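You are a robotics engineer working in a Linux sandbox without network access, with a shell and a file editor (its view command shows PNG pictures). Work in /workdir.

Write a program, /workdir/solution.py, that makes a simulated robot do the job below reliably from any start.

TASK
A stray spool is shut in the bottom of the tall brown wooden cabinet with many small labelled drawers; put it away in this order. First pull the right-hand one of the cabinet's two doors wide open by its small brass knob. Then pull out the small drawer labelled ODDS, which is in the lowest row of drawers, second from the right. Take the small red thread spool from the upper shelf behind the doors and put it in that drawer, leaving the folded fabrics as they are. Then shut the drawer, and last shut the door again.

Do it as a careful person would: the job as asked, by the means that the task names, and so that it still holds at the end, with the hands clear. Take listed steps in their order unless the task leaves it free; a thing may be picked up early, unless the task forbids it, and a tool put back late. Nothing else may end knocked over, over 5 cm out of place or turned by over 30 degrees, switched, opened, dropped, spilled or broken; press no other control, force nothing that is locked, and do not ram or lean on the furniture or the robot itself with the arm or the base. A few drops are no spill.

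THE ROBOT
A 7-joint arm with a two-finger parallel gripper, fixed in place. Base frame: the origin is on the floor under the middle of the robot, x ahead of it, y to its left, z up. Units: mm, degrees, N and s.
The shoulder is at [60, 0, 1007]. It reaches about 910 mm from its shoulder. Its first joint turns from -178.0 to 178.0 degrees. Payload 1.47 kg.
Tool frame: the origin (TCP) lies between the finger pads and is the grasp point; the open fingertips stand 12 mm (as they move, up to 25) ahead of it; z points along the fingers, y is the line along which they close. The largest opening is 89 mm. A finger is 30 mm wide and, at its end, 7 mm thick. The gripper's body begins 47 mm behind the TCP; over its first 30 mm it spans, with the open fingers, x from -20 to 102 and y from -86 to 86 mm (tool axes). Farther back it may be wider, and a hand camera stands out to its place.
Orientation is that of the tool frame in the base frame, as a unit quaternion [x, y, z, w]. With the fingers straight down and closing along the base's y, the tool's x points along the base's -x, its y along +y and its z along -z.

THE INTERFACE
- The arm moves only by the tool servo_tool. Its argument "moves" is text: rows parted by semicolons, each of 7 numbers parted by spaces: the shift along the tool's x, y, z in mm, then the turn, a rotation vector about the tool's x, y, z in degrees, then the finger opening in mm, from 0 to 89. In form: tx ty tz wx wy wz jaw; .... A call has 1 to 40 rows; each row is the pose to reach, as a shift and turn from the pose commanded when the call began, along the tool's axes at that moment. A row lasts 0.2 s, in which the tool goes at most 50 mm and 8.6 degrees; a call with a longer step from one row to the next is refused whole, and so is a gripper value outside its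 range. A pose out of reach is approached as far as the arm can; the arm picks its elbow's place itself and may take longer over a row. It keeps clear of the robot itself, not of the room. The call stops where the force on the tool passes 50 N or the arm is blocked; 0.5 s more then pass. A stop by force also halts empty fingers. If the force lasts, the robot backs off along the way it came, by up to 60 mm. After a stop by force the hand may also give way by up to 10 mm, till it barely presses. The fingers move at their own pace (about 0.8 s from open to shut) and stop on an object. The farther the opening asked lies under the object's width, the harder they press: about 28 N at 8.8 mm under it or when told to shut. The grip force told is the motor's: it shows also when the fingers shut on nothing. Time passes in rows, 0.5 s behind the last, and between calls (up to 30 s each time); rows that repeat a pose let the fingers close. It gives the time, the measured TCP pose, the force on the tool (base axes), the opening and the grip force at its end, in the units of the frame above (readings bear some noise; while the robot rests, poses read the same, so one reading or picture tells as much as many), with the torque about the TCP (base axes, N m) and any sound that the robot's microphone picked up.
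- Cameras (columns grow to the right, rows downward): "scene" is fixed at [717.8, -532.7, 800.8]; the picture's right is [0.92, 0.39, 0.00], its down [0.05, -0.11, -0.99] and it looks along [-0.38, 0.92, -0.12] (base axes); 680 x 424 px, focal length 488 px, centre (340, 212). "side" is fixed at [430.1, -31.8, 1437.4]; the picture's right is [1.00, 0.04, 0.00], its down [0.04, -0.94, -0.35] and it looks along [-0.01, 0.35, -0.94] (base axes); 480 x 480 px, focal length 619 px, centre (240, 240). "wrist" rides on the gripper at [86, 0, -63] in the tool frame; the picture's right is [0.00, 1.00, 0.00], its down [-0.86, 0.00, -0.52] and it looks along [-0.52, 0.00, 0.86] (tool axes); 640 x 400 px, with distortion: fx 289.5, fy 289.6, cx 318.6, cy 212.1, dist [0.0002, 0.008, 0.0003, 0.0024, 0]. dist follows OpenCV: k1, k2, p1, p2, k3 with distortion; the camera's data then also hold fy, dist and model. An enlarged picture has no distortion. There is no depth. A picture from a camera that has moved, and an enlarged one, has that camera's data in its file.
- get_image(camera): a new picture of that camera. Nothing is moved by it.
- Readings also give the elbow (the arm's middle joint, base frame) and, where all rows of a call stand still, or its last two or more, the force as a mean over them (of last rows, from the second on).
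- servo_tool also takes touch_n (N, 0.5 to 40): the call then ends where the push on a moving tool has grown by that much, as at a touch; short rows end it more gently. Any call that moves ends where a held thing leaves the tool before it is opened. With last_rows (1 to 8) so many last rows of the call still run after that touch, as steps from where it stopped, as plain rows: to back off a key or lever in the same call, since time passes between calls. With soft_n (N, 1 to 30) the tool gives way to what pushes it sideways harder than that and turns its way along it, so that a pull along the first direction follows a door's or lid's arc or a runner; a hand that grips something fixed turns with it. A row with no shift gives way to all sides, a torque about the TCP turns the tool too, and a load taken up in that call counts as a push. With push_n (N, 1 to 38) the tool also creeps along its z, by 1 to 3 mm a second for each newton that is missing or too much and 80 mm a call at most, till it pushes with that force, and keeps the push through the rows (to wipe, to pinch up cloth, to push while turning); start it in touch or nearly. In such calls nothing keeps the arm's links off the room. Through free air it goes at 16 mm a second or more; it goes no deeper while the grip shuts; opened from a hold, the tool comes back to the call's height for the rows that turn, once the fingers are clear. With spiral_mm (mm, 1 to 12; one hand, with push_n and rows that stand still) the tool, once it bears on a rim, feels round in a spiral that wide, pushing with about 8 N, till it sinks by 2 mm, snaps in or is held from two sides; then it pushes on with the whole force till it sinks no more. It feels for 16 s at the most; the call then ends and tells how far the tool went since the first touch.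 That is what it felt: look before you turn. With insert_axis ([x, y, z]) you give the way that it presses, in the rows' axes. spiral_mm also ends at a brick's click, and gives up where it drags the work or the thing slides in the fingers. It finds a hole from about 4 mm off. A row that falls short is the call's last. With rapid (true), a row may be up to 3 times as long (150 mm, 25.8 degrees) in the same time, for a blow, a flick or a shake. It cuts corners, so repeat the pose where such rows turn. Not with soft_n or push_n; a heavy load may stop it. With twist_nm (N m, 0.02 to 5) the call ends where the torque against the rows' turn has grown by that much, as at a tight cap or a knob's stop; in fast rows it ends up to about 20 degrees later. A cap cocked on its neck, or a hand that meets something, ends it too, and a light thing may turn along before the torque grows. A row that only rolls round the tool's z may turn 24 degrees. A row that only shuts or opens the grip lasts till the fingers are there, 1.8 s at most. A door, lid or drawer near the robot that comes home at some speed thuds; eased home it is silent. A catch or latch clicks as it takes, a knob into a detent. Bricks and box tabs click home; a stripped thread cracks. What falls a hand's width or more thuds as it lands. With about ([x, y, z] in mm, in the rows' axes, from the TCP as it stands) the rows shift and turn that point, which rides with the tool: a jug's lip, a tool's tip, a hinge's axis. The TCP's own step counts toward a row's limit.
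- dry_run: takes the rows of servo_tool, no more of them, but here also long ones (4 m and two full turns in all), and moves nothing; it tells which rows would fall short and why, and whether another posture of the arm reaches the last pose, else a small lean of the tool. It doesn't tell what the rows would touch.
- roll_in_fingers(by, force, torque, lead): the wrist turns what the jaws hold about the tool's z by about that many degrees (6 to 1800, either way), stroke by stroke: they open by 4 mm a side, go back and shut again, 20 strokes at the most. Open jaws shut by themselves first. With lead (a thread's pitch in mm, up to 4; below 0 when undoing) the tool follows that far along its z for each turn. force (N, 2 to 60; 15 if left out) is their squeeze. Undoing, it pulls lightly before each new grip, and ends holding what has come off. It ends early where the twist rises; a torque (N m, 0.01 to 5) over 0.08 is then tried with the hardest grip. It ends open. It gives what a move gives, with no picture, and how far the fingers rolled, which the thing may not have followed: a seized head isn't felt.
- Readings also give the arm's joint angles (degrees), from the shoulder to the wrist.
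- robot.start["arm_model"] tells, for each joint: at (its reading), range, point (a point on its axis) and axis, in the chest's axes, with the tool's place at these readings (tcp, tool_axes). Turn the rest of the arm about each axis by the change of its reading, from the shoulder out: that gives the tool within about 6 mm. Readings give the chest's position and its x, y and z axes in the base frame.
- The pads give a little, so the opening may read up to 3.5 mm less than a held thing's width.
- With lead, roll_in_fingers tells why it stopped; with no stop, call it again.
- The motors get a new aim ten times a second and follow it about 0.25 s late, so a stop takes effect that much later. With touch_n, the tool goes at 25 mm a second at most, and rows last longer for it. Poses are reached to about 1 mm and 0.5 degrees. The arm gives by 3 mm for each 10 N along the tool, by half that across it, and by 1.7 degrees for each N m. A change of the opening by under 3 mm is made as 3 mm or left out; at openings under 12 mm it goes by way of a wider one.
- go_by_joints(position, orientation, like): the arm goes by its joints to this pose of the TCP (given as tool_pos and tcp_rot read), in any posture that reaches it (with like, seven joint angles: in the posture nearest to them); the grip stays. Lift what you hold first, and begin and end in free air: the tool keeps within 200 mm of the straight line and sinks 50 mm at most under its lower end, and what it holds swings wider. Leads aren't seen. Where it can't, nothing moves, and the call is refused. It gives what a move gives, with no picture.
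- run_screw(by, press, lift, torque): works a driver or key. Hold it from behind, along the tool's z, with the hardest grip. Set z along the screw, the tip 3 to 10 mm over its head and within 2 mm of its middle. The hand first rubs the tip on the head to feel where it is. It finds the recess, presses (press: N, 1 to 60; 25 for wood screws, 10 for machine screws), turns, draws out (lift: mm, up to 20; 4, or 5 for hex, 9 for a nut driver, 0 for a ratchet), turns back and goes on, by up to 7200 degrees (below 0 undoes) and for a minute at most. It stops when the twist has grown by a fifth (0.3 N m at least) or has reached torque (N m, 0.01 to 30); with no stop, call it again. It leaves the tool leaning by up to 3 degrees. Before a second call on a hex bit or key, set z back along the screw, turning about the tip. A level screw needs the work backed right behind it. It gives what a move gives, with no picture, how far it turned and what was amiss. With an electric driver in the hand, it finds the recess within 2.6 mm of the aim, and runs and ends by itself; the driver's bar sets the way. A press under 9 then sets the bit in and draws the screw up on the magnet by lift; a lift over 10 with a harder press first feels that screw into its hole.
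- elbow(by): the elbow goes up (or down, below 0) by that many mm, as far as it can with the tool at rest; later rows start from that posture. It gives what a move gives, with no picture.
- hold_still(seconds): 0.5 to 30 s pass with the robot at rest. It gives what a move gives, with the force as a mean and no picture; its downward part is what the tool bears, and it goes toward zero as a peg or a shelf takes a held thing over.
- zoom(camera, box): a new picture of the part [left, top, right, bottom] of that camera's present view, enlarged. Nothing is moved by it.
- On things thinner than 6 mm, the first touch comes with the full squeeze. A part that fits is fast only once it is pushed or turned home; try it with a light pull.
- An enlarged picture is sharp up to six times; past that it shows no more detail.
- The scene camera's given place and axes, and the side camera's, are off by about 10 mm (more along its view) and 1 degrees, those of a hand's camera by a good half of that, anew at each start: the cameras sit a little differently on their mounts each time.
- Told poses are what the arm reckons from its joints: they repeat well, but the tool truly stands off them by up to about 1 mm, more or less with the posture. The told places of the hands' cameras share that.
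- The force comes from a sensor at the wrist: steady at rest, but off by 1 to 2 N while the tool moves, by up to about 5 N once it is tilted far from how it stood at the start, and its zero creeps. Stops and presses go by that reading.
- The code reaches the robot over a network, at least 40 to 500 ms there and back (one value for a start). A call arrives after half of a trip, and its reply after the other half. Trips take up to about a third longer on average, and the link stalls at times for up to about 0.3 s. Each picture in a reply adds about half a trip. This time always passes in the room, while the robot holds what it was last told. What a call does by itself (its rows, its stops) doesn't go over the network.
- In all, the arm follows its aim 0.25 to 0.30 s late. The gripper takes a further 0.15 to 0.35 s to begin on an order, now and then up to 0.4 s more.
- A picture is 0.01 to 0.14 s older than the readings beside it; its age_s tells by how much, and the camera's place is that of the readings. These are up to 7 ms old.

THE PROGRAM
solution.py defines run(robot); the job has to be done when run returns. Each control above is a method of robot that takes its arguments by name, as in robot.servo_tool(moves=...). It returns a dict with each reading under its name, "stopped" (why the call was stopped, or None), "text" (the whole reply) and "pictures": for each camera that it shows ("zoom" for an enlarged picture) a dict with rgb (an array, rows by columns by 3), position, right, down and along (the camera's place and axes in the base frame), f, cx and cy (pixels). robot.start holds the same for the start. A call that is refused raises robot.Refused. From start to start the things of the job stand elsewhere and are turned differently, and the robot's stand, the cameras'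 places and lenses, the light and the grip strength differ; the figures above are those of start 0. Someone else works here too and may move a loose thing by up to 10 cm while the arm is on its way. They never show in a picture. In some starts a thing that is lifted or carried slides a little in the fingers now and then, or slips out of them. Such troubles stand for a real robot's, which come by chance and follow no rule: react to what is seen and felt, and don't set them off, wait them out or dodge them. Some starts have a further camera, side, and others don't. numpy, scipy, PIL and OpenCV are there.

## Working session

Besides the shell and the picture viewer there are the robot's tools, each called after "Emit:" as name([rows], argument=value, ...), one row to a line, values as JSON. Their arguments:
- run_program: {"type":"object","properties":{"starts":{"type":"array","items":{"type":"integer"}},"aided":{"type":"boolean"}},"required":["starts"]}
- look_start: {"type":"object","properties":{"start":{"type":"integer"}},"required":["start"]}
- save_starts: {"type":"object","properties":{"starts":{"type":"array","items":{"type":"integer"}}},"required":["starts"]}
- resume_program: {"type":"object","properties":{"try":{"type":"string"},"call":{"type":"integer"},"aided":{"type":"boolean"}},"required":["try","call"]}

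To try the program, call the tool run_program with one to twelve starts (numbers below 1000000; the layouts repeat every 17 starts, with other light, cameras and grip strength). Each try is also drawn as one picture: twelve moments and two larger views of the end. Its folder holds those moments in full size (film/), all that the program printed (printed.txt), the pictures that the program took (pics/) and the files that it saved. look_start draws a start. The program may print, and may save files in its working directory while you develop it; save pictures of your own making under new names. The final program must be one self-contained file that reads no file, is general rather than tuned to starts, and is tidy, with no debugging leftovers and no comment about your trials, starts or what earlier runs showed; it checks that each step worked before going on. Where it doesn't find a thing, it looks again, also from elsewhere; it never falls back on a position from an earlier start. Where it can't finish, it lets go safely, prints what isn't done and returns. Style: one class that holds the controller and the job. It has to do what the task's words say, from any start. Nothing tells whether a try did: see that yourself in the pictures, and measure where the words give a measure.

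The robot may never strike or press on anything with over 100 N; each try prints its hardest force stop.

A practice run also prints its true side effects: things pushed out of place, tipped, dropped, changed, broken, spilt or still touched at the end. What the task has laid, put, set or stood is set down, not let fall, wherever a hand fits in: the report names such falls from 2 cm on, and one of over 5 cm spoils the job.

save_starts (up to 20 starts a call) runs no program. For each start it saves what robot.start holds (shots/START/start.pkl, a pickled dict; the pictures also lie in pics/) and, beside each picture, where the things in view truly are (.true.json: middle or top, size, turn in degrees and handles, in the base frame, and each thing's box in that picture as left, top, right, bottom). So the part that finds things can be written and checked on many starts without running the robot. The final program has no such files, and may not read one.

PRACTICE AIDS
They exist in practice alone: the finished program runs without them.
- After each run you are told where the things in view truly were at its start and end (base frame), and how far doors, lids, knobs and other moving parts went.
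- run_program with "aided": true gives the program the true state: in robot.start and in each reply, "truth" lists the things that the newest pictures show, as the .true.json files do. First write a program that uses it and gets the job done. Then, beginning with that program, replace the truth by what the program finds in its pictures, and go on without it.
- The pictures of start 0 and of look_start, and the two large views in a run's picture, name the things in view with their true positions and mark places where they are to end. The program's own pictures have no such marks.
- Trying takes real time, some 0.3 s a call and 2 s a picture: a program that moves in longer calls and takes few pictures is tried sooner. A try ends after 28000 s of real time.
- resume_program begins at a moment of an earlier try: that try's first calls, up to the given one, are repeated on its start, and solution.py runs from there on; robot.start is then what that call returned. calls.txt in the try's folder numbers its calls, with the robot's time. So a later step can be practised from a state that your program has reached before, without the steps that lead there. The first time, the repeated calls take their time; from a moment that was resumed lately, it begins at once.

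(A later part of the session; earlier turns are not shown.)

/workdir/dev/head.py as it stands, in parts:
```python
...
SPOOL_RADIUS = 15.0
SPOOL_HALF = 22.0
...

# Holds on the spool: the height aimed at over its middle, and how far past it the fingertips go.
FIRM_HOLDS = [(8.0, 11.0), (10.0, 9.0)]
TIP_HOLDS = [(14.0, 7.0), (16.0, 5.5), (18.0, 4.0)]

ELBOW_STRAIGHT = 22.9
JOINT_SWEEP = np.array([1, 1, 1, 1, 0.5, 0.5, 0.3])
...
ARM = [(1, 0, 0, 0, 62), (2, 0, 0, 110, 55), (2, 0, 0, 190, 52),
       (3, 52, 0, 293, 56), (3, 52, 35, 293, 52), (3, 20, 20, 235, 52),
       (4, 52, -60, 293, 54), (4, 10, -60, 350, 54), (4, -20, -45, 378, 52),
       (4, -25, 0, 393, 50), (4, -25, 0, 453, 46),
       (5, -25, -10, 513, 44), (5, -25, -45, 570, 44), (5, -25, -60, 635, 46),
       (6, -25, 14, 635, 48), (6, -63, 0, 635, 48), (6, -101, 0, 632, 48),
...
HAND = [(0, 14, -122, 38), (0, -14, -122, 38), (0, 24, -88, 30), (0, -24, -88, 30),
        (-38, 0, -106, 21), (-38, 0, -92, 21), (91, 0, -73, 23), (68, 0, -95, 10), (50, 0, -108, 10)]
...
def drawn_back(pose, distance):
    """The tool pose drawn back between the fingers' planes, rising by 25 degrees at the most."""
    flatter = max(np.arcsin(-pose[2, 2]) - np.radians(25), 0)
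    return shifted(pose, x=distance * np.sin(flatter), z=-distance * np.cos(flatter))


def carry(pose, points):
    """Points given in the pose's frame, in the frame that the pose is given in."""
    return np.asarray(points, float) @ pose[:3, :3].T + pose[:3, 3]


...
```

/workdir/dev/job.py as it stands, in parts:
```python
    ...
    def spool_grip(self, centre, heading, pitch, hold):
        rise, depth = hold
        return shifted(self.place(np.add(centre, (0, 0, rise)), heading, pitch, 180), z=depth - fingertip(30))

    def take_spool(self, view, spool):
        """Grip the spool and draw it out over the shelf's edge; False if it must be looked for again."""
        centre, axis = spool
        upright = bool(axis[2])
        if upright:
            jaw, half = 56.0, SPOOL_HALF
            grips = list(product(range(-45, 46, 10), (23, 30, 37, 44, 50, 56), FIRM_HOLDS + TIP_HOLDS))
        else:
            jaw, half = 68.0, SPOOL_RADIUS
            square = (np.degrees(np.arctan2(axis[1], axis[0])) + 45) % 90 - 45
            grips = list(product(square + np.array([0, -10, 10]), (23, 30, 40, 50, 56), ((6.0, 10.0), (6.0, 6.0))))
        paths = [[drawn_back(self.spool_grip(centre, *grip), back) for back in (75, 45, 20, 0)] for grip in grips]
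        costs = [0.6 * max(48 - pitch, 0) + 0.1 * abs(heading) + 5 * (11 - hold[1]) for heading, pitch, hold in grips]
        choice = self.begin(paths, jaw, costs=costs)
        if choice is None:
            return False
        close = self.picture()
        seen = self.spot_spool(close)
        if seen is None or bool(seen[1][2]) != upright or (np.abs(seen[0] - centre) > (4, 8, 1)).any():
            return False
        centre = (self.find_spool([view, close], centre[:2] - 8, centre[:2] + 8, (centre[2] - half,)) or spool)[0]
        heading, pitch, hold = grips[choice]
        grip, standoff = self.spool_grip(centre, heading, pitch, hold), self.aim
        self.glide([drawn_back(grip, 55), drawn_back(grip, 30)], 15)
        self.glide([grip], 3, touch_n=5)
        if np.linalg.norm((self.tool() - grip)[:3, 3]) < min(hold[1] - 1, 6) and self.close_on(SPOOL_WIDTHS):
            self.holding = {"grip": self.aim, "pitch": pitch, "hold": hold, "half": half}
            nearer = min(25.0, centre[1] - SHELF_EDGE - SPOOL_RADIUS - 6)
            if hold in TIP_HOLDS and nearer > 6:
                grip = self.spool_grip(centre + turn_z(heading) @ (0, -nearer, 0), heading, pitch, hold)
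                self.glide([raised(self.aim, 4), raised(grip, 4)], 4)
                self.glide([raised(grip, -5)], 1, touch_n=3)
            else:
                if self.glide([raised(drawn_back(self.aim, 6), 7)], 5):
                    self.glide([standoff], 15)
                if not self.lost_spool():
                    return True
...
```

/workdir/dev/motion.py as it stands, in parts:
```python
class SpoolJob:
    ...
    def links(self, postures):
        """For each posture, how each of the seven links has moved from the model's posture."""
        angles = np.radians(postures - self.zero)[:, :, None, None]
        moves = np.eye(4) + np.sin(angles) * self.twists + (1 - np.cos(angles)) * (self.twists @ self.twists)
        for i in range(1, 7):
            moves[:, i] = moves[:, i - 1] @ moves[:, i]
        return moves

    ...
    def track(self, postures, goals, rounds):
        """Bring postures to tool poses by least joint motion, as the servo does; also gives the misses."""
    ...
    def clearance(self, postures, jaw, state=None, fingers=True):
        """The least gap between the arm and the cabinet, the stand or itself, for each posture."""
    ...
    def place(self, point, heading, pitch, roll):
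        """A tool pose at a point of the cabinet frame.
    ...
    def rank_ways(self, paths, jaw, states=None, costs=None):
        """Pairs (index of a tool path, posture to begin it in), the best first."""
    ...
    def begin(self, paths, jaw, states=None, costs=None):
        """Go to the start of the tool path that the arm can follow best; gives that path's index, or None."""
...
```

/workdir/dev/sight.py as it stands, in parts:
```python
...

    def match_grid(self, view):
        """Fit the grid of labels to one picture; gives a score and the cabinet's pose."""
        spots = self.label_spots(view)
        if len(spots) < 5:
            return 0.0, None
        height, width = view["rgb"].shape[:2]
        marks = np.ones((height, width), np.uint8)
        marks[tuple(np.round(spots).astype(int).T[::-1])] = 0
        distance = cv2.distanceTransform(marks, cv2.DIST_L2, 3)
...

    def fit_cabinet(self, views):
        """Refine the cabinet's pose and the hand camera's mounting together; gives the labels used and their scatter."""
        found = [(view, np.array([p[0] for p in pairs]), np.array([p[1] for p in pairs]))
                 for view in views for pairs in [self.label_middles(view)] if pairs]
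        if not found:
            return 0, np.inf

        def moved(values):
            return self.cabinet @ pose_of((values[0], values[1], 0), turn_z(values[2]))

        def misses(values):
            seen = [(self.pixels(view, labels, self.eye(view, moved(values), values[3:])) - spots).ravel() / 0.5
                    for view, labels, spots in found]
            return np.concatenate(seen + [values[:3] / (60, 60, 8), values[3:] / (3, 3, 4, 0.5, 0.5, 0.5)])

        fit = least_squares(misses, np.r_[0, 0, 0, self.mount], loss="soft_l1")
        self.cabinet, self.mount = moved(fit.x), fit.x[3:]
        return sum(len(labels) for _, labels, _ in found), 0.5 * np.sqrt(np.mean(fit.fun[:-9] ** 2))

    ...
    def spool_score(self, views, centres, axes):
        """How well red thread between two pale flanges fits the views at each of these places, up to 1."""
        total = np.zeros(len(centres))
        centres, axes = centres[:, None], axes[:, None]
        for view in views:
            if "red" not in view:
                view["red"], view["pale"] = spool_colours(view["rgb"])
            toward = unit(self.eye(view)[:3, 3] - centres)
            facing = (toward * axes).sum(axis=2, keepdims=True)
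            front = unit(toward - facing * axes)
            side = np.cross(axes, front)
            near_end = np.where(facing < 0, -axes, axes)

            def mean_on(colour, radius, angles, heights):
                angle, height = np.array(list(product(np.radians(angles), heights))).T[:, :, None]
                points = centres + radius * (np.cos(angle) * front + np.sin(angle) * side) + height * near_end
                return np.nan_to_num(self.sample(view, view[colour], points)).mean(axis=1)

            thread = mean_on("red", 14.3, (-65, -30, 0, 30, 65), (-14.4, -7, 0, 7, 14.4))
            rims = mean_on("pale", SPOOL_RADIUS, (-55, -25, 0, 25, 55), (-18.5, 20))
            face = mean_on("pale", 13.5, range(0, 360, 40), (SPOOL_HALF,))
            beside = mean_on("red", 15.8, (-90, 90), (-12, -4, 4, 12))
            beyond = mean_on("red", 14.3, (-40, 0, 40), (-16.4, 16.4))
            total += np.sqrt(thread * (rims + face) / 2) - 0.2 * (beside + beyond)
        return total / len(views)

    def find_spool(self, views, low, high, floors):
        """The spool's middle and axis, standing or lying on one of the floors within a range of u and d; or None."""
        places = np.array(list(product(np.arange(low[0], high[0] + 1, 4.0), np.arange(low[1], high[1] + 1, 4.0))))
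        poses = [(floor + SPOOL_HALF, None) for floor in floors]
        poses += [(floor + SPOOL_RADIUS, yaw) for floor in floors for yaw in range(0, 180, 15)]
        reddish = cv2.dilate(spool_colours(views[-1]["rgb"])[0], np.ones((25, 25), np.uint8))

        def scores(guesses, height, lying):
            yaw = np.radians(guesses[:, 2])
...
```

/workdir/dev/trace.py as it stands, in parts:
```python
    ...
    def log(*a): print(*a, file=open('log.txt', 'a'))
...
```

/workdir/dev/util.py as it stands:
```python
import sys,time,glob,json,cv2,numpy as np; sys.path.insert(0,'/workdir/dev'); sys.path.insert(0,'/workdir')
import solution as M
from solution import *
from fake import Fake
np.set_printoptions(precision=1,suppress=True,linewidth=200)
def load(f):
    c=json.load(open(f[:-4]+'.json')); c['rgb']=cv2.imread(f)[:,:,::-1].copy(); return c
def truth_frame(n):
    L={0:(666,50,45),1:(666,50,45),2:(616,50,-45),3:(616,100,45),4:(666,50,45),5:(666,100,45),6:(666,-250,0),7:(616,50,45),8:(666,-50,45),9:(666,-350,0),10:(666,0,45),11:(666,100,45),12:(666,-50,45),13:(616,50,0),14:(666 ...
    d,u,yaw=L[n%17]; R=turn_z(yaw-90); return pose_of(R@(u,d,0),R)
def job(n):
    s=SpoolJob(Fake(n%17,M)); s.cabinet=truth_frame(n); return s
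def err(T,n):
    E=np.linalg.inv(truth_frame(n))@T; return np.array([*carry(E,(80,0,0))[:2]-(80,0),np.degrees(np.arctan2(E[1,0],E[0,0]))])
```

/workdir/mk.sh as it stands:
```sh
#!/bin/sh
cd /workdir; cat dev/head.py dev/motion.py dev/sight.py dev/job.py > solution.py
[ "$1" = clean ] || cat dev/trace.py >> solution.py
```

```bash
cd /workdir; python - <<'E'
p='dev/head.py'; s=open(p).read()
old=s[s.index('# Holds on the spool'):s.index('ELBOW_STRAIGHT')]
new='''# Holds on the standing spool: the height aimed at over its middle, and how far past that the fingertips go.
HOLDS = [(8, 11), (10, 9), (14, 7), (18, 4), (6, 0), (9, 0), (11.5, 0), (14, 0)]
FIRM_BITE = 13.0

'''
s=s.replace(old,new); open(p,'w').write(s)
p='dev/job.py'; s=open(p).read()
old=s[s.index('        if upright:\n            jaw, half'):s.index('        choice = self.begin(paths, jaw, costs=costs)')]
new='''        jaw, half = (56.0, SPOOL_HALF) if upright else (68.0, SPOOL_RADIUS)
        grips, bites = self.spool_grips(axis)
        paths = [[drawn_back(self.spool_grip(centre, *grip), back) for back in (75, 45, 20, 0)] for grip in grips]
        costs = [0.6 * max(48 - pitch, 0) + 0.1 * abs(heading) + 4 * max(18 - bite, 0)
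                 for (heading, pitch, _), bite in zip(grips, bites)]
'''
s=s.replace(old,new)
s=s.replace('''    def take_spool(self''','''    def spool_grips(self, axis):
        """Ways (heading, pitch, hold) to grip a spool with this axis, and how deep each takes it between the fingers."""
        if axis[2]:
            grips = list(product(range(-45, 46, 10), (23, 30, 37, 44, 50, 56), HOLDS))
            bites = [depth + (SPOOL_HALF - rise) * np.sin(np.radians(pitch)) for _, pitch, (rise, depth) in grips]
            return zip(*[(grip, bite) for grip, bite in zip(grips, bites) if bite > 5])
        square = (np.degrees(np.arctan2(axis[1], axis[0])) + 45) % 90 - 45
        grips = list(product(square + np.array([0, -10, 10]), (23, 30, 40, 50, 56), ((6, 10), (6, 6))))
        return grips, [depth + 5 for _, _, (_, depth) in grips]

    def take_spool(self''')
s=s.replace('< min(hold[1] - 1, 6) and','< min(bites[choice] - 2, 6) and').replace('if hold in TIP_HOLDS and nearer > 6:','if bites[choice] < FIRM_BITE and nearer > 6:')
open(p,'w').write(s)
E
./mk.sh clean
cat > t.py <<'E'
exec(open('dev/util.py').read())
for n,c in ((5,(147.5,60)),(5,(147.5,62.5)),(5,(150,65)),(5,(140,39)),(0,(114,60)),(9,(130,42)),(9,(115,60)),(13,(112,63))):
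    s=job(n); s.state={'door':96,'drawer':138}; s.route_gap=35
    s.begin([[s.place((135,-125,565),0,45,180)]],50.)
    c=np.array([*c,402.])
    grips,bites=s.spool_grips((0,0,1))
    paths=[[drawn_back(s.spool_grip(c,*g),b) for b in (75,45,20,0)] for g in grips]
    costs=[0.6*max(48-p,0)+0.1*abs(h)+4*max(18-b,0) for (h,p,ho),b in zip(grips,bites)]
    t=time.time(); w=s.rank_ways(paths,56.,None,costs); print(n,c,len(w),'%.1fs'%(time.time()-t))
    seen=[]
    for i,q in w:
        if i in seen: continue
        seen.append(i); q=q[None]; gaps=[]
        for P in paths[i]: q,m=s.track(q,P[None],8); gaps.append(s.clearance(q,56,fingers=False)[0])
        print('   ',grips[i],'bite %.1f'%bites[i],q[0].round(),np.round(gaps),'R %.1f'%np.linalg.norm(P[:3,3]-s.pivots[1]))
        if len(seen)==3: break
E
OMP_NUM_THREADS=1 python t.py
```

```text
5 [147.5  60.  402. ] 30 1.3s
    (5, 50, (11.5, 0)) bite 8.0 [ 16. 117.  38.  32.  12.   3. 108.] [15. 11. 18. 25.] R 904.7
    (-5, 50, (11.5, 0)) bite 8.0 [ 21. 117.  30.  31.  13.  -4. 125.] [15. 11. 18. 27.] R 904.1
    (-5, 30, (11.5, 0)) bite 5.2 [ 34. 114. -19.  31. 165.  28.  29.] [33. 28. 22. 23.] R 904.2
5 [147.5  62.5 402. ] 4 1.2s
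    (-15, 23, (18, 4)) bite 5.6 [  34.  117.  -15.   29. -172.   32.   10.] [55. 40. 29. 29.] R 906.0
    (5, 50, (14, 0)) bite 6.1 [ 17. 117.  37.  31.  12.   3. 109.] [11.  8. 16. 22.] R 905.0
    (-25, 23, (18, 4)) bite 5.6 [  28.  117.    7.   28. -168.   33.  -14.] [32. 22. 13. 14.] R 906.2
5 [150.  65. 402.] 0 1.3s
5 [140.  39. 402.] 429 1.3s
    (5, 50, (10, 9)) bite 18.2 [ 11. 115.  41.  43.  10.  -3. 105.] [32. 25. 28. 33.] R 897.2
    (-5, 50, (10, 9)) bite 18.2 [ 18. 115.  36.  40.  22. -10. 108.] [30. 25. 28. 34.] R 896.8
    (5, 50, (8, 11)) bite 21.7 [ 12. 116.  41.  39.  10.  -2. 105.] [33. 27. 31. 35.] R 900.4
0 [114.  60. 402.] 250 1.1s
    (5, 50, (10, 9)) bite 18.2 [ 23. 115.  37.  39.  18.  -7. 108.] [17. 17. 19. 20.] R 899.3
    (-5, 50, (10, 9)) bite 18.2 [ 29. 116.  18.  38.   4. -12. 152.] [17. 17. 27. 33.] R 899.0
    (-15, 50, (10, 9)) bite 18.2 [  40.  116.  -17.   38.   -4.  -12. -153.] [14. 17. 23. 27.] R 899.0
9 [130.  42. 402.] 189 1.3s
    (5, 50, (10, 9)) bite 18.2 [  35.  115.  -26.   44.   28.  -11. -161.] [26. 23. 25. 22.] R 891.5
    (15, 50, (10, 9)) bite 18.2 [ 22. 113.   2.  43.  20. -16. 164.] [17. 21. 25. 27.] R 891.3
    (5, 23, (8, 11)) bite 16.5 [  21.  111.    3.   42. -158.   43.  -14.] [46. 33. 29. 30.] R 895.3
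9 [115.  60. 402.] 54 1.3s
    (5, 50, (6, 0)) bite 12.3 [  33.  117.  -34.   37.    6.   -6. -134.] [19. 16. 14. 17.] R 902.0
    (15, 23, (14, 7)) bite 10.1 [  23.  115.   -6.   33. -166.   35.   -2.] [43. 31. 24. 29.] R 903.9
    (5, 50, (11.5, 0)) bite 8.0 [  35.  116.  -32.   39.   22.   -7. -151.] [15. 11. 18. 27.] R 898.5
13 [112.  63. 402.] 238 1.4s
    (5, 50, (10, 9)) bite 18.2 [-40. 108.  27.  65. -25. -19. 147.] [16. 17. 19. 15.] R 858.6
    (-15, 44, (8, 11)) bite 20.7 [  -9.  111.  -10.   59.    0.  -35. -166.] [24. 14. 20. 24.] R 861.4
    (-15, 44, (10, 9)) bite 17.3 [  -5.  110.  -18.   61.   -1.  -36. -156.] [25. 14. 19. 21.] R 858.0
```

```bash
cd /workdir; sed -i 's/(-14.4, -7, 0, 7, 14.4))/(-13.8, -7, 0, 7, 15))/; s/(-16.4, 16.4))/(-15.8, 17))/' dev/sight.py; ./mk.sh
cat > rs.py <<'E'
"""summary of runs: python rs.py 012"""
import sys,glob,re
for d in sorted(glob.glob(f'/workdir/runs/{sys.argv[1]}_start*')):
    L=open(d+'/log.txt').read().split('\n'); print('==',d.split('/')[-1], open(d+'/printed.txt').read().strip()[:60])
    fit=[l for l in L if 'fit_cabinet' in l]; print('  ',fit[-1][7:].replace('fit_cabinet ','') if fit else '', '| views',len(fit),'| grid',[l.split()[-1] for l in L if 'match_grid' in l])
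    print('   spool',[re.sub(r' +',' ',l.split('find_spool ')[1].replace(' [0. 0. 1.] score','')) for l in L if 'find_spool' in l][:6])
    for i,l in enumerate(L):
        if re.search('REFUSED|FAILED|NONE|search_knob|left the|heard|OFF|limit|blocked|short|-> False|begin None',l): print('   !',re.sub(r' +',' ',l)[:230])
E
python rs.py 011
```

```text
== 011_start13 The spool is in the drawer ODDS; the drawer and the door are
   23 0.18 mount [-0.6 -2.5 -9.3 -0.5 -0.5 -0.2] cab [615.77, -50.95, -90.41] | views 5 | grid ['17.9']
   spool ['[112.6 63. 402. ] 0.88', '[113. 62. 402.] 0.97', '[113. 62.4 402. ] 0.91']
   !  11.0 joints OFF w 50.0 [ 7.5 -163.1 810.5] from [-6.0, -18.0, 18.0, 155.0, -60.0, 30.0, -77.0] like [-32.0, 6.0, 4.0, 146.0, -108.0, -15.0, -96.0] got [-26.0, 6.0, -2.0, 148.0, -103.0, -15.0, -102.0] 
   !  78.8 joints OFF w 49.5 [ 203.4 -219. 391.5] from [-31.0, 86.0, 5.0, 112.0, 80.0, 1.0, -81.0] like [-18.0, 90.0, -3.0, 100.0, 40.0, -23.0, -123.0] got [-16.0, 90.0, -6.0, 102.0, 34.0, -22.0, -114.0] 
   !  185.3 joints OFF w 50.5 [ 19.9 -200.4 850.2] from [21.0, 22.0, -30.0, 133.0, 150.0, 6.0, 29.0] like [39.0, -13.0, -46.0, 148.0, 150.0, -11.0, 20.0] got [40.0, -14.0, -43.0, 150.0, 140.0, -11.0, 32.0] 
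```

Emit:
run_program(starts=[5,11,1,3,7])

```text
start 5: the program ran to its end; ended at 214 s after 110 calls; force stops 0; side effects: none; picture: runs/012_start5/film.png
truly, at the start (base frame, mm): button cabinet right door middle [653.0, 300.0, 381.0], turned to 0.0 degrees (shut 0.0, open 100.0); odds drawer middle [682.0, 371.0, 728.0], slid to 0.0 (shut 0.0, open 144.0)
truly, at the end (base frame, mm): button cabinet right door middle [653.0, 300.0, 381.0], turned to 0.0 degrees (shut 0.0, open 100.0); odds drawer middle [682.0, 371.0, 728.0], slid to 0.0 (shut 0.0, open 144.0); chalk drawer middle [597.0, 456.0, 813.0], slid to 0.0 (shut 0.0, open 144.0); black large button drawer middle [597.0, 456.0, 898.0], slid to 0.0 (shut 0.0, open 144.0); tapes drawer middle [682.0, 371.0, 813.0], slid to 0.0 (shut 0.0, open 144.0); thimbles drawer middle [682.0, 371.0, 898.0], slid to 0.0 (shut 0.0, open 144.0); spares drawer middle [597.0, 456.0, 728.0], slid to 0.0 (shut 0.0, open 144.0); brown large button drawer middle [597.0, 456.0, 983.0], slid to 0.0 (shut 0.0, open 144.0); blanks drawer middle [512.0, 541.0, 813.0], slid to 0.0 (shut 0.0, open 144.0); grey large button drawer middle [512.0, 541.0, 898.0], slid to 0.0 (shut 0.0, open 144.0); beige large button drawer middle [682.0, 371.0, 983.0], slid to 0.0 (shut 0.0, open 144.0); spools drawer middle [512.0, 541.0, 728.0], slid to 0.0 (shut 0.0, open 144.0); purple large button drawer middle [512.0, 541.0, 983.0], slid to 0.0 (shut 0.0, open 144.0); yellow large button drawer middle [597.0, 456.0, 1068.0], slid to 0.0 (shut 0.0, open 144.0); tabs drawer middle [767.0, 286.0, 813.0], slid to 0.0 (shut 0.0, open 144.0); snaps drawer middle [767.0, 286.0, 898.0], slid to 0.0 (shut 0.0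, open 144.0)
truly, parts that move: button cabinet right door turns from 0 (shut) to 100 (open) degrees: 0 at the start, 0 to 95.9 on the way, 0 at the end; odds drawer slides from 0 (shut) to 144 (open) mm: 0 at the start, 0 to 138.2 on the way, 0 at the end; thimbles drawer slides from 0 (shut) to 144 (open) mm: 0 at the start, 0 to 0 on the way, 0 at the end; tapes drawer slides from 0 (shut) to 144 (open) mm: 0 at the start, 0 to 0 on the way, 0 at the end; black large button drawer slides from 0 (shut) to 144 (open) mm: 0 at the start, 0 to 0 on the way, 0 at the end; chalk drawer slides from 0 (shut) to 144 (open) mm: 0 at the start, 0 to 0 on the way, 0 at the end; beige large button drawer slides from 0 (shut) to 144 (open) mm: 0 at the start, 0 to 0 on the way, 0 at the end; snaps drawer slides from 0 (shut) to 144 (open) mm: 0 at the start, 0 to 0 on the way, 0 at the end
The spool is in the drawer ODDS; the drawer and the door are shut.

start 11: the program ran to its end; ended at 190 s after 99 calls; force stops 0; side effects: none; picture: runs/012_start11/film.png
truly, at the start (base frame, mm): button cabinet right door middle [653.0, 300.0, 381.0], turned to 0.0 degrees (shut 0.0, open 100.0); odds drawer middle [682.0, 371.0, 728.0], slid to 0.0 (shut 0.0, open 144.0)
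truly, at the end (base frame, mm): button cabinet right door middle [653.0, 300.0, 381.0], turned to -0.0 degrees (shut 0.0, open 100.0); odds drawer middle [682.0, 371.0, 728.0], slid to 0.0 (shut 0.0, open 144.0); chalk drawer middle [597.0, 456.0, 813.0], slid to 0.0 (shut 0.0, open 144.0); black large button drawer middle [597.0, 456.0, 898.0], slid to 0.0 (shut 0.0, open 144.0); tapes drawer middle [682.0, 371.0, 813.0], slid to 0.0 (shut 0.0, open 144.0); thimbles drawer middle [682.0, 371.0, 898.0], slid to 0.0 (shut 0.0, open 144.0); spares drawer middle [597.0, 456.0, 728.0], slid to 0.0 (shut 0.0, open 144.0); brown large button drawer middle [597.0, 456.0, 983.0], slid to 0.0 (shut 0.0, open 144.0); blanks drawer middle [512.0, 541.0, 813.0], slid to 0.0 (shut 0.0, open 144.0); grey large button drawer middle [512.0, 541.0, 898.0], slid to 0.0 (shut 0.0, open 144.0); beige large button drawer middle [682.0, 371.0, 983.0], slid to 0.0 (shut 0.0, open 144.0); spools drawer middle [512.0, 541.0, 728.0], slid to 0.0 (shut 0.0, open 144.0); purple large button drawer middle [512.0, 541.0, 983.0], slid to 0.0 (shut 0.0, open 144.0); yellow large button drawer middle [597.0, 456.0, 1068.0], slid to 0.0 (shut 0.0, open 144.0); tabs drawer middle [767.0, 286.0, 813.0], slid to 0.0 (shut 0.0, open 144.0); snaps drawer middle [767.0, 286.0, 898.0], slid to 0.0 (shut 0.0, open 144.0)
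truly, parts that move: button cabinet right door turns from 0 (shut) to 100 (open) degrees: 0 at the start, 0 to 95.5 on the way, -0 at the end; odds drawer slides from 0 (shut) to 144 (open) mm: 0 at the start, 0 to 137.8 on the way, 0 at the end; cream large button drawer slides from 0 (shut) to 144 (open) mm: 0 at the start, 0 to 0 on the way, 0 at the end; teal large button drawer slides from 0 (shut) to 144 (open) mm: 0 at the start, 0 to 0 on the way, 0 at the end; beige large button drawer slides from 0 (shut) to 144 (open) mm: 0 at the start, 0 to 0 on the way, 0 at the end; snaps drawer slides from 0 (shut) to 144 (open) mm: 0 at the start, 0 to 0 on the way, 0 at the end; green large button drawer slides from 0 (shut) to 144 (open) mm: 0 at the start, 0 to 0 on the way, 0 at the end; thimbles drawer slides from 0 (shut) to 144 (open) mm: 0 at the start, 0 to 0 on the way, 0 at the end
The spool is in the drawer ODDS; the drawer and the door are shut.

start 1: the program ran to its end; ended at 186 s after 95 calls; force stops 0; side effects: none; picture: runs/012_start1/film.png
truly, at the start (base frame, mm): button cabinet right door middle [618.0, 335.0, 381.0], turned to 0.0 degrees (shut 0.0, open 100.0); odds drawer middle [646.0, 406.0, 728.0], slid to 0.0 (shut 0.0, open 144.0); brown large button drawer middle [562.0, 491.0, 983.0], slid to 0.0 (shut 0.0, open 144.0); black large button drawer middle [562.0, 491.0, 898.0], slid to 0.0 (shut 0.0, open 144.0); beige large button drawer middle [646.0, 406.0, 983.0], slid to 0.0 (shut 0.0, open 144.0); thimbles drawer middle [646.0, 406.0, 898.0], slid to 0.0 (shut 0.0, open 144.0); purple large button drawer middle [477.0, 576.0, 983.0], slid to 0.0 (shut 0.0, open 144.0); grey large button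 drawer middle [477.0, 576.0, 898.0], slid to 0.0 (shut 0.0, open 144.0); chalk drawer middle [562.0, 491.0, 813.0], slid to 0.0 (shut 0.0, open 144.0); tapes drawer middle [646.0, 406.0, 813.0], slid to 0.0 (shut 0.0, open 144.0); blanks drawer middle [477.0, 576.0, 813.0], slid to 0.0 (shut 0.0, open 144.0); spares drawer middle [562.0, 491.0, 728.0], slid to 0.0 (shut 0.0, open 144.0); cream large button drawer middle [731.0, 321.0, 983.0], slid to 0.0 (shut 0.0, open 144.0); snaps drawer middle [731.0, 321.0, 898.0], slid to 0.0 (shut 0.0, open 144.0); blue large button drawer middle [392.0, 661.0, 983.0], slid to 0.0 (shut 0.0, open 144.0); white large button drawer middle [392.0, 661.0, 898.0], slid to 0.0 (shut 0.0, open 144.0)
truly, at the end (base frame, mm): button cabinet right door middle [618.0, 335.0, 381.0], turned to 0.0 degrees (shut 0.0, open 100.0); odds drawer middle [646.0, 406.0, 728.0], slid to 0.0 (shut 0.0, open 144.0); chalk drawer middle [562.0, 491.0, 813.0], slid to 0.0 (shut 0.0, open 144.0); black large button drawer middle [562.0, 491.0, 898.0], slid to 0.0 (shut 0.0, open 144.0); tapes drawer middle [646.0, 406.0, 813.0], slid to 0.0 (shut 0.0, open 144.0); thimbles drawer middle [646.0, 406.0, 898.0], slid to 0.0 (shut 0.0, open 144.0); spares drawer middle [562.0, 491.0, 728.0], slid to 0.0 (shut 0.0, open 144.0); brown large button drawer middle [562.0, 491.0, 983.0], slid to 0.0 (shut 0.0, open 144.0); blanks drawer middle [477.0, 576.0, 813.0], slid to 0.0 (shut 0.0, open 144.0); grey large button drawer middle [477.0, 576.0, 898.0], slid to 0.0 (shut 0.0, open 144.0); beige large button drawer middle [646.0, 406.0, 983.0], slid to 0.0 (shut 0.0, open 144.0); spools drawer middle [477.0, 576.0, 728.0], slid to 0.0 (shut 0.0, open 144.0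); purple large button drawer middle [477.0, 576.0, 983.0], slid to 0.0 (shut 0.0, open 144.0); tabs drawer middle [731.0, 321.0, 813.0], slid to 0.0 (shut 0.0, open 144.0); snaps drawer middle [731.0, 321.0, 898.0], slid to 0.0 (shut 0.0, open 144.0); mends drawer middle [731.0, 321.0, 728.0], slid to 0.0 (shut 0.0, open 144.0)
truly, parts that move: button cabinet right door turns from 0 (shut) to 100 (open) degrees: 0 at the start, 0 to 94.6 on the way, 0 at the end; odds drawer slides from 0 (shut) to 144 (open) mm: 0 at the start, 0 to 138 on the way, 0 at the end; brown large button drawer slides from 0 (shut) to 144 (open) mm: 0 at the start, 0 to 0 on the way, 0 at the end; black large button drawer slides from 0 (shut) to 144 (open) mm: 0 at the start, 0 to 0 on the way, 0 at the end; beige large button drawer slides from 0 (shut) to 144 (open) mm: 0 at the start, 0 to 0 on the way, 0 at the end; thimbles drawer slides from 0 (shut) to 144 (open) mm: 0 at the start, 0 to 0 on the way, 0 at the end; purple large button drawer slides from 0 (shut) to 144 (open) mm: 0 at the start, 0 to 0 on the way, 0 at the end; grey large button drawer slides from 0 (shut) to 144 (open) mm: 0 at the start, 0 to 0 on the way, 0 at the end
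The spool is in the drawer ODDS; the drawer and the door are shut.

start 3: the program ran to its end; ended at 192 s after 97 calls; force stops 0; side effects: notions snaps was changed; picture: runs/012_start3/film.png
truly, at the start (base frame, mm): button cabinet right door middle [618.0, 265.0, 381.0], turned to 0.0 degrees (shut 0.0, open 100.0); odds drawer middle [646.0, 336.0, 728.0], slid to 0.0 (shut 0.0, open 144.0); thimbles drawer middle [646.0, 336.0, 898.0], slid to 0.0 (shut 0.0, open 144.0); tapes drawer middle [646.0, 336.0, 813.0], slid to 0.0 (shut 0.0, open 144.0); black large button drawer middle [561.0, 420.0, 898.0], slid to 0.0 (shut 0.0, open 144.0); chalk drawer middle [561.0, 420.0, 813.0], slid to 0.0 (shut 0.0, open 144.0); beige large button drawer middle [646.0, 336.0, 983.0], slid to 0.0 (shut 0.0, open 144.0); brown large button drawer middle [561.0, 420.0, 983.0], slid to 0.0 (shut 0.0, open 144.0); snaps drawer middle [731.0, 251.0, 898.0], slid to 0.0 (shut 0.0, open 144.0); spares drawer middle [561.0, 420.0, 728.0], slid to 0.0 (shut 0.0, open 144.0); tabs drawer middle [731.0, 251.0, 813.0], slid to 0.0 (shut 0.0, open 144.0); cream large button drawer middle [731.0, 251.0, 983.0], slid to 0.0 (shut 0.0, open 144.0); green large button drawer middle [646.0, 336.0, 1068.0], slid to 0.0 (shut 0.0, open 144.0); grey large button drawer middle [477.0, 505.0, 898.0], slid to 0.0 (shut 0.0, open 144.0); yellow large button drawer middle [561.0, 420.0, 1068.0], slid to 0.0 (shut 0.0, open 144.0); blanks drawer middle [477.0, 505.0, 813.0], slid to 0.0 (shut 0.0, open 144.0)
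truly, at the end (base frame, mm): button cabinet right door middle [618.0, 265.0, 381.0], turned to -0.0 degrees (shut 0.0, open 100.0); odds drawer middle [646.0, 336.0, 728.0], slid to 0.0 (shut 0.0, open 144.0); chalk drawer middle [561.0, 420.0, 813.0], slid to 0.0 (shut 0.0, open 144.0); black large button drawer middle [561.0, 420.0, 898.0], slid to 0.0 (shut 0.0, open 144.0); tapes drawer middle [646.0, 336.0, 813.0], slid to 0.0 (shut 0.0, open 144.0); thimbles drawer middle [646.0, 336.0, 898.0], slid to 0.0 (shut 0.0, open 144.0); spares drawer middle [561.0, 420.0, 728.0], slid to 0.0 (shut 0.0, open 144.0); brown large button drawer middle [561.0, 420.0, 983.0], slid to 0.0 (shut 0.0, open 144.0); blanks drawer middle [477.0, 505.0, 813.0], slid to 0.0 (shut 0.0, open 144.0); grey large button drawer middle [477.0, 505.0, 898.0], slid to 0.0 (shut 0.0, open 144.0); beige large button drawer middle [646.0, 336.0, 983.0], slid to 0.0 (shut 0.0, open 144.0); spools drawer middle [477.0, 505.0, 728.0], slid to 0.0 (shut 0.0, open 144.0); purple large button drawer middle [477.0, 505.0, 983.0], slid to 0.0 (shut 0.0, open 144.0); snaps drawer middle [724.0, 243.0, 898.0], slid to 10.7 (shut 0.0, open 144.0); yellow large button drawer middle [561.0, 420.0, 1068.0], slid to 0.0 (shut 0.0, open 144.0); tabs drawer middle [731.0, 251.0, 813.0], slid to 0.0 (shut 0.0, open 144.0)
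truly, parts that move: button cabinet right door turns from 0 (shut) to 100 (open) degrees: 0 at the start, 0 to 96.4 on the way, -0 at the end; odds drawer slides from 0 (shut) to 144 (open) mm: 0 at the start, 0 to 138 on the way, 0 at the end; thimbles drawer slides from 0 (shut) to 144 (open) mm: 0 at the start, 0 to 0 on the way, 0 at the end; tapes drawer slides from 0 (shut) to 144 (open) mm: 0 at the start, 0 to 0 on the way, 0 at the end; black large button drawer slides from 0 (shut) to 144 (open) mm: 0 at the start, 0 to 0 on the way, 0 at the end; chalk drawer slides from 0 (shut) to 144 (open) mm: 0 at the start, 0 to 0 on the way, 0 at the end; beige large button drawer slides from 0 (shut) to 144 (open) mm: 0 at the start, 0 to 0 on the way, 0 at the end; brown large button drawer slides from 0 (shut) to 144 (open) mm: 0 at the start, 0 to 0 on the way, 0 at the end
The spool is in the drawer ODDS; the drawer and the door are shut.

start 7: the program ran to its end; ended at 188 s after 95 calls; force stops 0; side effects: none; picture: runs/012_start7/film.png
truly, at the start (base frame, mm): button cabinet right door middle [583.0, 300.0, 381.0], turned to 0.0 degrees (shut 0.0, open 100.0); odds drawer middle [611.0, 371.0, 728.0], slid to 0.0 (shut 0.0, open 144.0); cream large button drawer middle [696.0, 286.0, 983.0], slid to 0.0 (shut 0.0, open 144.0); snaps drawer middle [696.0, 286.0, 898.0], slid to 0.0 (shut 0.0, open 144.0); teal large button drawer middle [696.0, 286.0, 1068.0], slid to 0.0 (shut 0.0, open 144.0); tabs drawer middle [696.0, 286.0, 813.0], slid to 0.0 (shut 0.0, open 144.0); beige large button drawer middle [611.0, 371.0, 983.0], slid to 0.0 (shut 0.0, open 144.0); thimbles drawer middle [611.0, 371.0, 898.0], slid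 to 0.0 (shut 0.0, open 144.0); red large button drawer middle [696.0, 286.0, 1153.0], slid to 0.0 (shut 0.0, open 144.0); green large button drawer middle [611.0, 371.0, 1068.0], slid to 0.0 (shut 0.0, open 144.0); tapes drawer middle [611.0, 371.0, 813.0], slid to 0.0 (shut 0.0, open 144.0)
truly, at the end (base frame, mm): button cabinet right door middle [583.0, 300.0, 381.0], turned to -0.0 degrees (shut 0.0, open 100.0); odds drawer middle [611.0, 371.0, 728.0], slid to 0.0 (shut 0.0, open 144.0); chalk drawer middle [526.0, 456.0, 813.0], slid to 0.0 (shut 0.0, open 144.0); black large button drawer middle [526.0, 456.0, 898.0], slid to 0.0 (shut 0.0, open 144.0); tapes drawer middle [611.0, 371.0, 813.0], slid to 0.0 (shut 0.0, open 144.0); thimbles drawer middle [611.0, 371.0, 898.0], slid to 0.0 (shut 0.0, open 144.0); spares drawer middle [526.0, 456.0, 728.0], slid to 0.0 (shut 0.0, open 144.0); brown large button drawer middle [526.0, 456.0, 983.0], slid to 0.0 (shut 0.0, open 144.0); blanks drawer middle [441.0, 541.0, 813.0], slid to 0.0 (shut 0.0, open 144.0); grey large button drawer middle [441.0, 541.0, 898.0], slid to 0.0 (shut 0.0, open 144.0); beige large button drawer middle [611.0, 371.0, 983.0], slid to 0.0 (shut 0.0, open 144.0); spools drawer middle [441.0, 541.0, 728.0], slid to 0.0 (shut 0.0, open 144.0); purple large button drawer middle [441.0, 541.0, 983.0], slid to 0.0 (shut 0.0, open 144.0); yellow large button drawer middle [526.0, 456.0, 1068.0], slid to 0.0 (shut 0.0, open 144.0); tabs drawer middle [696.0, 286.0, 813.0], slid to 0.0 (shut 0.0, open 144.0); snaps drawer middle [696.0, 286.0, 898.0], slid to 0.0 (shut 0.0, open 144.0)
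truly, parts that move: button cabinet right door turns from 0 (shut) to 100 (open) degrees: 0 at the start, 0 to 95.2 on the way, -0 at the end; odds drawer slides from 0 (shut) to 144 (open) mm: 0 at the start, 0 to 138.2 on the way, 0 at the end; cream large button drawer slides from 0 (shut) to 144 (open) mm: 0 at the start, 0 to 0 on the way, 0 at the end; snaps drawer slides from 0 (shut) to 144 (open) mm: 0 at the start, 0 to 0 on the way, 0 at the end; teal large button drawer slides from 0 (shut) to 144 (open) mm: 0 at the start, 0 to 0 on the way, 0 at the end; tabs drawer slides from 0 (shut) to 144 (open) mm: 0 at the start, 0 to 0 on the way, 0 at the end; beige large button drawer slides from 0 (shut) to 144 (open) mm: 0 at the start, 0 to 0 on the way, 0 at the end; thimbles drawer slides from 0 (shut) to 144 (open) mm: 0 at the start, 0 to 0 on the way, 0 at the end
The spool is in the drawer ODDS; the drawer and the door are shut.
```

```bash
cd /workdir; python rs.py 012
```

```text
== 012_start1 The spool is in the drawer ODDS; the drawer and the door are
   19 0.44 mount [-7.2  4.6 -5.  -0.2 -0.1  0.6] cab [504.99, 434.37, -45.31] | views 5 | grid ['13.8']
   spool ['[146.4 61.4 402. ] 0.85', '[146. 61. 402.] 0.84', '[145.8 61.4 402. ] 0.84']
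   !  4.6 joints OFF w 50.0 [ 67.1 -167.5 881. ] from [42.0, 2.0, 2.0, 117.0, -0.0, 60.0, -136.0] like [48.0, -1.0, -8.0, 136.0, -23.0, 38.0, -146.0] got [39.0, -1.0, 0.0, 136.0, -22.0, 38.0, -147.0] 
   !  9.5 joints OFF w 50.0 [ -69.9 -160.3 899.9] from [50.0, -5.0, -23.0, 159.0, -55.0, -9.0, -141.0] like [80.0, -3.0, -16.0, 140.0, -64.0, 39.0, -71.0] got [71.0, -3.0, -7.0, 140.0, -64.0, 39.0, -71.0] 
   !  144.2 glide pos [119.9 -34.9 736.2] h0 p35 F [-2.4 -0.4 0. ] w 20.2 q [39, 37, -8, 117, 154, 32, 19] gap 24 stopped in row 21: the force on the tool changed by as much ['heard: thud']
== 012_start11 The spool is in the drawer ODDS; the drawer and the door are
   23 0.69 mount [ 2.1 -2.2 -2.9  0.7  0.1  0.3] cab [539.8, 400.97, -44.72] | views 5 | grid ['15.3']
   spool ['[129.4 43. 402. ] 0.81', '[ 77.6 53.4 402. ] 0.75', '[ 78. 54. 402.] 0.84', '[ 78. 53.6 402. ] 0.93', '[ 78. 53.6 402. ] 0.88']
   !  75.4 take_spool -> False
   !  101.9 joints OFF w 29.5 [ 498.8 -402.1 711.3] from [-24.0, 81.0, 15.0, 110.0, 24.0, -9.0, 128.0] like [-28.0, 41.0, 8.0, 118.0, 25.0, -5.0, 135.0] got [-26.0, 41.0, 7.0, 116.0, 34.0, -4.0, 127.0] 
== 012_start3 The spool is in the drawer ODDS; the drawer and the door are
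   21 0.15 mount [ 0.7  2.3 -9.3 -0.9  0.3 -0.3] cab [506.65, 363.94, -44.95] | views 6 | grid ['8.9', '10.7']
   spool ['[111.6 43. 402. ] 0.86', '[111.6 44. 402. ] 0.91', '[111.6 43.4 402. ] 0.88']
   !  6.0 survey -> False
   !  20.1 joints OFF w 49.9 [231.4 -93.6 985.7] from [-18.0, 30.0, 16.0, 103.0, -139.0, -55.0, -115.0] like [-30.0, 44.0, 20.0, 109.0, -87.0, -69.0, -58.0] got [-81.0, 92.0, 87.0, 134.0, -17.0, 9.0, -163.0] 
   !  100.8 joints OFF w 29.5 [ 363.4 -404.9 520.2] from [-9.0, 89.0, 5.0, 112.0, 47.0, -6.0, 126.0] like [-23.0, 63.0, 7.0, 119.0, 37.0, -13.0, 134.0] got [-23.0, 63.0, 8.0, 116.0, 50.0, -12.0, 122.0] 
   !  147.7 glide pos [119.5 -35.5 736.7] h-0 p35 F [-1.3 -0.2 0.1] w 19.9 q [-13, 41, 34, 120, 154, 24, -11] gap 24 stopped in row 21: the force on the tool changed by as much ['heard: thud']
== 012_start5 The spool is in the drawer ODDS; the drawer and the door are
   22 0.12 mount [ 2.6 -1.1 -8.8 -0.2  0.1 -0. ] cab [540.0, 400.04, -44.66] | views 5 | grid ['16.0']
   spool ['[147.6 60.4 402. ] 0.86', '[148.6 59.4 402. ] 0.93', '[148.6 60. 402. ] 0.88', '[145.6 38.6 402. ] 0.86', '[146.4 39.8 402. ] 0.92', '[146. 39. 402.] 0.89']
   !  93.7 take_spool -> False
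   !  173.8 glide pos [120.5 -35.1 736.8] h-0 p35 F [-0.1 -0.5 0. ] w 20.0 q [5, 42, 21, 111, 150, 23, 2] gap 25 stopped in row 22: the force on the tool changed by as much ['heard: thud']
== 012_start7 The spool is in the drawer ODDS; the drawer and the door are
   23 0.25 mount [ 7.   0.7 -6.9 -0.3 -0.1 -0.2] cab [470.81, 400.15, -45.04] | views 5 | grid ['13.5']
   spool ['[129.4 43. 402. ] 0.88', '[129.4 42.2 402. ] 0.92', '[129.4 42.6 402. ] 0.89']
   !  117.2 joints OFF w 41.4 [ 136.7 -126.9 857.6] from [21.0, 8.0, 10.0, 137.0, 19.0, 14.0, 148.0] like [21.0, 2.0, 5.0, 139.0, 11.0, 26.0, 69.0] got [13.0, 2.0, 14.0, 139.0, 10.0, 26.0, 70.0] 
   !  119.7 joints OFF w 41.4 [ 155.1 -187.1 862.9] from [13.0, 2.0, 14.0, 139.0, 10.0, 26.0, 70.0] like [22.0, -4.0, -0.0, 141.0, 3.0, 37.0, -9.0] got [11.0, -4.0, 11.0, 141.0, 4.0, 38.0, -10.0] 
   !  123.4 joints OFF w 41.4 [ 90. -110.2 880.5] from [11.0, -4.0, 11.0, 141.0, 4.0, 38.0, -10.0] like [30.0, -0.0, 4.0, 138.0, -10.0, 29.0, -152.0] got [20.0, -0.0, 14.0, 138.0, -10.0, 29.0, -153.0] 
```

```bash
cd /workdir
head -24 runs/012_start3/log.txt | cut -c1-250; cat > t.py <<'E'
exec(open('dev/util.py').read())
import re
s=job(3)
def selfgap(q):
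    hand=np.array(HAND,float); L=s.links(np.array([q],float))[0]
    hc=carry(L[6]@s.flange,hand[:,:3]); out=[]
    for lk in (2,3,4,5):
        idx=[i for i,b in enumerate(ARM) if b[0]==lk]; ac=carry(L[lk-1],s.arm_balls[idx]); r=np.array([ARM[i][4] for i in idx])
        g=np.linalg.norm(hc[:,None]-ac,axis=2)-hand[:,3,None]-r; i,j=np.unravel_index(g.argmin(),g.shape); out.append('L%d %.0f (h%d,a%d)'%(lk,g.min(),i,idx[j]))
    return out
a=np.array([-18,30,16,103,-139,-55,-115.]); b=np.array([-30,44,20,109,-87,-69,-58.])
for q in np.linspace(a,b,5): print(q,selfgap(q))
qs=[eval(m) for f in glob.glob('runs/0[01]*/log.txt') for m in re.findall(r' q (\[[-\d, ]+\])',open(f).read())]
qs=np.unique(np.array(qs),axis=0); qs=qs[qs[:,5]<-56]
for q in qs[np.argsort(qs[:,6])]: print(q,selfgap(q)[2:])
E
OMP_NUM_THREADS=1 python t.py
```

```text
   0.0 match_grid 8.9
   2.2 glide pos [  59.3 -149.2  880.8] h-45 p90 F [-0.   0.1 -0.1] w 49.9 q [31, -4, -5, 137, 0, 47, -154] gap 69  
   6.0 begin 0 pos [  18.9 -200.   850.3] h-1 p58 F [-0.1 -0.1 -0.2] w 49.9 q [10, -9, -8, 160, -102, -20, -115] gap 112   fk 0.5
   6.0 fit_cabinet 0 inf mount [0. 0. 0. 0. 0. 0.] cab [495.95, 323.66, -45.45]
   6.0 survey -> False
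   6.0 match_grid 10.7
   7.9 begin 0 pos [  20.  -199.2  849.6] h-1 p58 F [-0.   0.4 -0.1] w 49.9 q [12, -3, -5, 152, -102, -19, -111] gap 134   fk 0.1
   7.9 fit_cabinet 3 0.08 mount [-0.1  4.8 -2.9 -0.9 -0.  -0. ] cab [513.85, 366.88, -45.33]
  10.2 begin 0 pos [ -69.9 -160.6  900.3] h-40 p50 F [-0.1  0.1 -0.1] w 49.9 q [30, -16, 24, 152, -60, 27, -78] gap 109   fk 0.4
  10.2 fit_cabinet 13 0.17 mount [ 1.2  2.3 -8.8 -0.9  0.2 -0.3] cab [507.28, 363.9, -45.05]
  10.2 fit_cabinet 13 0.16 mount [ 1.1  2.3 -8.8 -0.9  0.2 -0.3] cab [507.29, 363.91, -45.04]
  15.1 begin 0 pos [ 150.7 -159.9  899.7] h40 p50 F [-0.1  0.3 -0.1] w 49.9 q [-18, 30, 16, 103, -139, -55, -115] gap 108   fk 0.5
  15.1 fit_cabinet 21 0.15 mount [ 0.7  2.3 -9.3 -0.9  0.3 -0.3] cab [506.66, 363.93, -44.95]
  15.1 fit_cabinet 21 0.15 mount [ 0.7  2.3 -9.3 -0.9  0.3 -0.3] cab [506.65, 363.94, -44.95]
  15.1 survey -> True
  20.1 joints OFF w 49.9 [231.4 -93.6 985.7] from [-18.0, 30.0, 16.0, 103.0, -139.0, -55.0, -115.0] like [-30.0, 44.0, 20.0, 109.0, -87.0, -69.0, -58.0] got [-81.0, 92.0, 87.0, 134.0, -17.0, 9.0, -163.0]  
  29.7 begin 2 pos [ 39.9 -65.5 608.1] h-0 p55 F [0.  0.3 0. ] w 49.9 q [-20, 89, 60, 122, 34, -52, 82] gap 48   fk 1.0
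  29.7 knob_state door 0.0 score 0.083 (believed 0.0)
  31.4 glide pos [ 40.3 -44.6 579.5] h-0 p55 F [-0.3  0.1  0. ] w 49.9 q [-16, 92, 58, 115, 33, -50, 82] gap 43  
  34.2 glide pos [ 40.3 -32.1 563.3] h-0 p55 F [ 0.1  0.1 -0.3] w 49.9 q [-13, 94, 57, 110, 33, -48, 82] gap 30  
  36.3 glide pos [ 39.9 -32.6 563.2] h-0 p55 F [-0.1  0.1 -0.3] w 23.6 q [-13, 94, 57, 110, 33, -48, 82] gap 29  
  38.4 glide pos [  58.9 -102.4  563. ] h17 p55 F [-0.9  1.3 -0.2] w 23.6 q [-27, 86, 50, 125, 27, -34, 72] gap 82  
  40.5 glide pos [  96.4 -164.4  563. ] h32 p55 F [-1.7  1.1  0.2] w 23.6 q [-36, 74, 42, 130, 22, -14, 62] gap 82  
  42.6 glide pos [ 149.4 -213.9  562.9] h49 p55 F [-2.5 -1.   0.7] w 23.6 q [-37, 65, 34, 125, 16, 9, 54] gap 81  
[ -18.   30.   16.  103. -139.  -55. -115.] ['L2 298 (h0,a2)', 'L3 260 (h0,a4)', 'L4 153 (h0,a10)', 'L5 66 (h1,a13)']
[ -21.    33.5   17.   104.5 -126.   -58.5 -100.8] ['L2 299 (h0,a2)', 'L3 253 (h0,a4)', 'L4 146 (h0,a10)', 'L5 67 (h1,a13)']
[ -24.    37.    18.   106.  -113.   -62.   -86.5] ['L2 304 (h0,a2)', 'L3 249 (h0,a4)', 'L4 138 (h0,a10)', 'L5 68 (h1,a13)']
[ -27.    40.5   19.   107.5 -100.   -65.5  -72.2] ['L2 312 (h0,a2)', 'L3 248 (h0,a4)', 'L4 131 (h0,a10)', 'L5 70 (h1,a13)']
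[-30.  44.  20. 109. -87. -69. -58.] ['L2 316 (h6,a2)', 'L3 249 (h0,a4)', 'L4 123 (h0,a10)', 'L5 72 (h1,a13)']
[ -54   87  -35  110  -33  -73 -150] ['L4 117 (h0,a10)', 'L5 66 (h1,a12)']
[  64   43  -23  162   28  -64 -150] ['L4 137 (h0,a10)', 'L5 66 (h1,a13)']
[  59   86  -20  113   11  -60 -150] ['L4 145 (h0,a10)', 'L5 66 (h1,a13)']
[ -44   89  -23  115    0  -69 -149] ['L4 126 (h0,a10)', 'L5 66 (h1,a13)']
[  61   48  -24  156   25  -63 -149] ['L4 139 (h0,a10)', 'L5 66 (h1,a13)']
[  59   51  -25  152   23  -62 -148] ['L4 141 (h0,a10)', 'L5 66 (h1,a13)']
[ -52   26    0  109 -131  -58 -124] ['L4 148 (h0,a10)', 'L5 66 (h1,a13)']
[ -53   25    1  110 -131  -58 -124] ['L4 148 (h0,a10)', 'L5 66 (h1,a13)']
[  58   59  -59   62 -142  -70   40] ['L4 123 (h1,a10)', 'L5 66 (h0,a13)']
[-39  70  99 144  78 -65  69] ['L4 132 (h1,a10)', 'L5 66 (h0,a13)']
[-39  70  99 144  78 -65  70] ['L4 132 (h1,a10)', 'L5 66 (h0,a13)']
[-50  63 104 155  81 -59  74] ['L4 145 (h1,a10)', 'L5 66 (h0,a13)']
[ -5  96  56  84  46 -58 104] ['L4 147 (h1,a10)', 'L5 69 (h0,a13)']
[-20  92  52 111  30 -58 104] ['L4 147 (h1,a10)', 'L5 69 (h0,a13)']
[ -6  96  56  84  45 -58 105] ['L4 147 (h1,a10)', 'L5 69 (h0,a13)']
[ -6  96  56  85  45 -58 105] ['L4 147 (h1,a10)', 'L5 69 (h0,a13)']
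[-11  90  59  98  45 -65 108] ['L4 132 (h1,a10)', 'L5 70 (h0,a13)']
[  5  52  69 110  89 -71 114] ['L4 118 (h1,a10)', 'L5 70 (h0,a13)']
[-17  51  80 129  83 -71 116] ['L4 119 (h1,a10)', 'L5 71 (h0,a13)']
[-26  58  39 151 -15 -57 134] ['L4 150 (h1,a10)', 'L5 73 (h0,a13)']
[-34  50  41 161 -19 -57 135] ['L4 150 (h1,a10)', 'L5 74 (h0,a13)']
[-20  55  34 151 -17 -59 140] ['L4 146 (h1,a10)', 'L5 74 (h0,a13)']
[-27  47  34 161 -21 -60 142] ['L4 144 (h1,a10)', 'L5 74 (h1,a13)']
```

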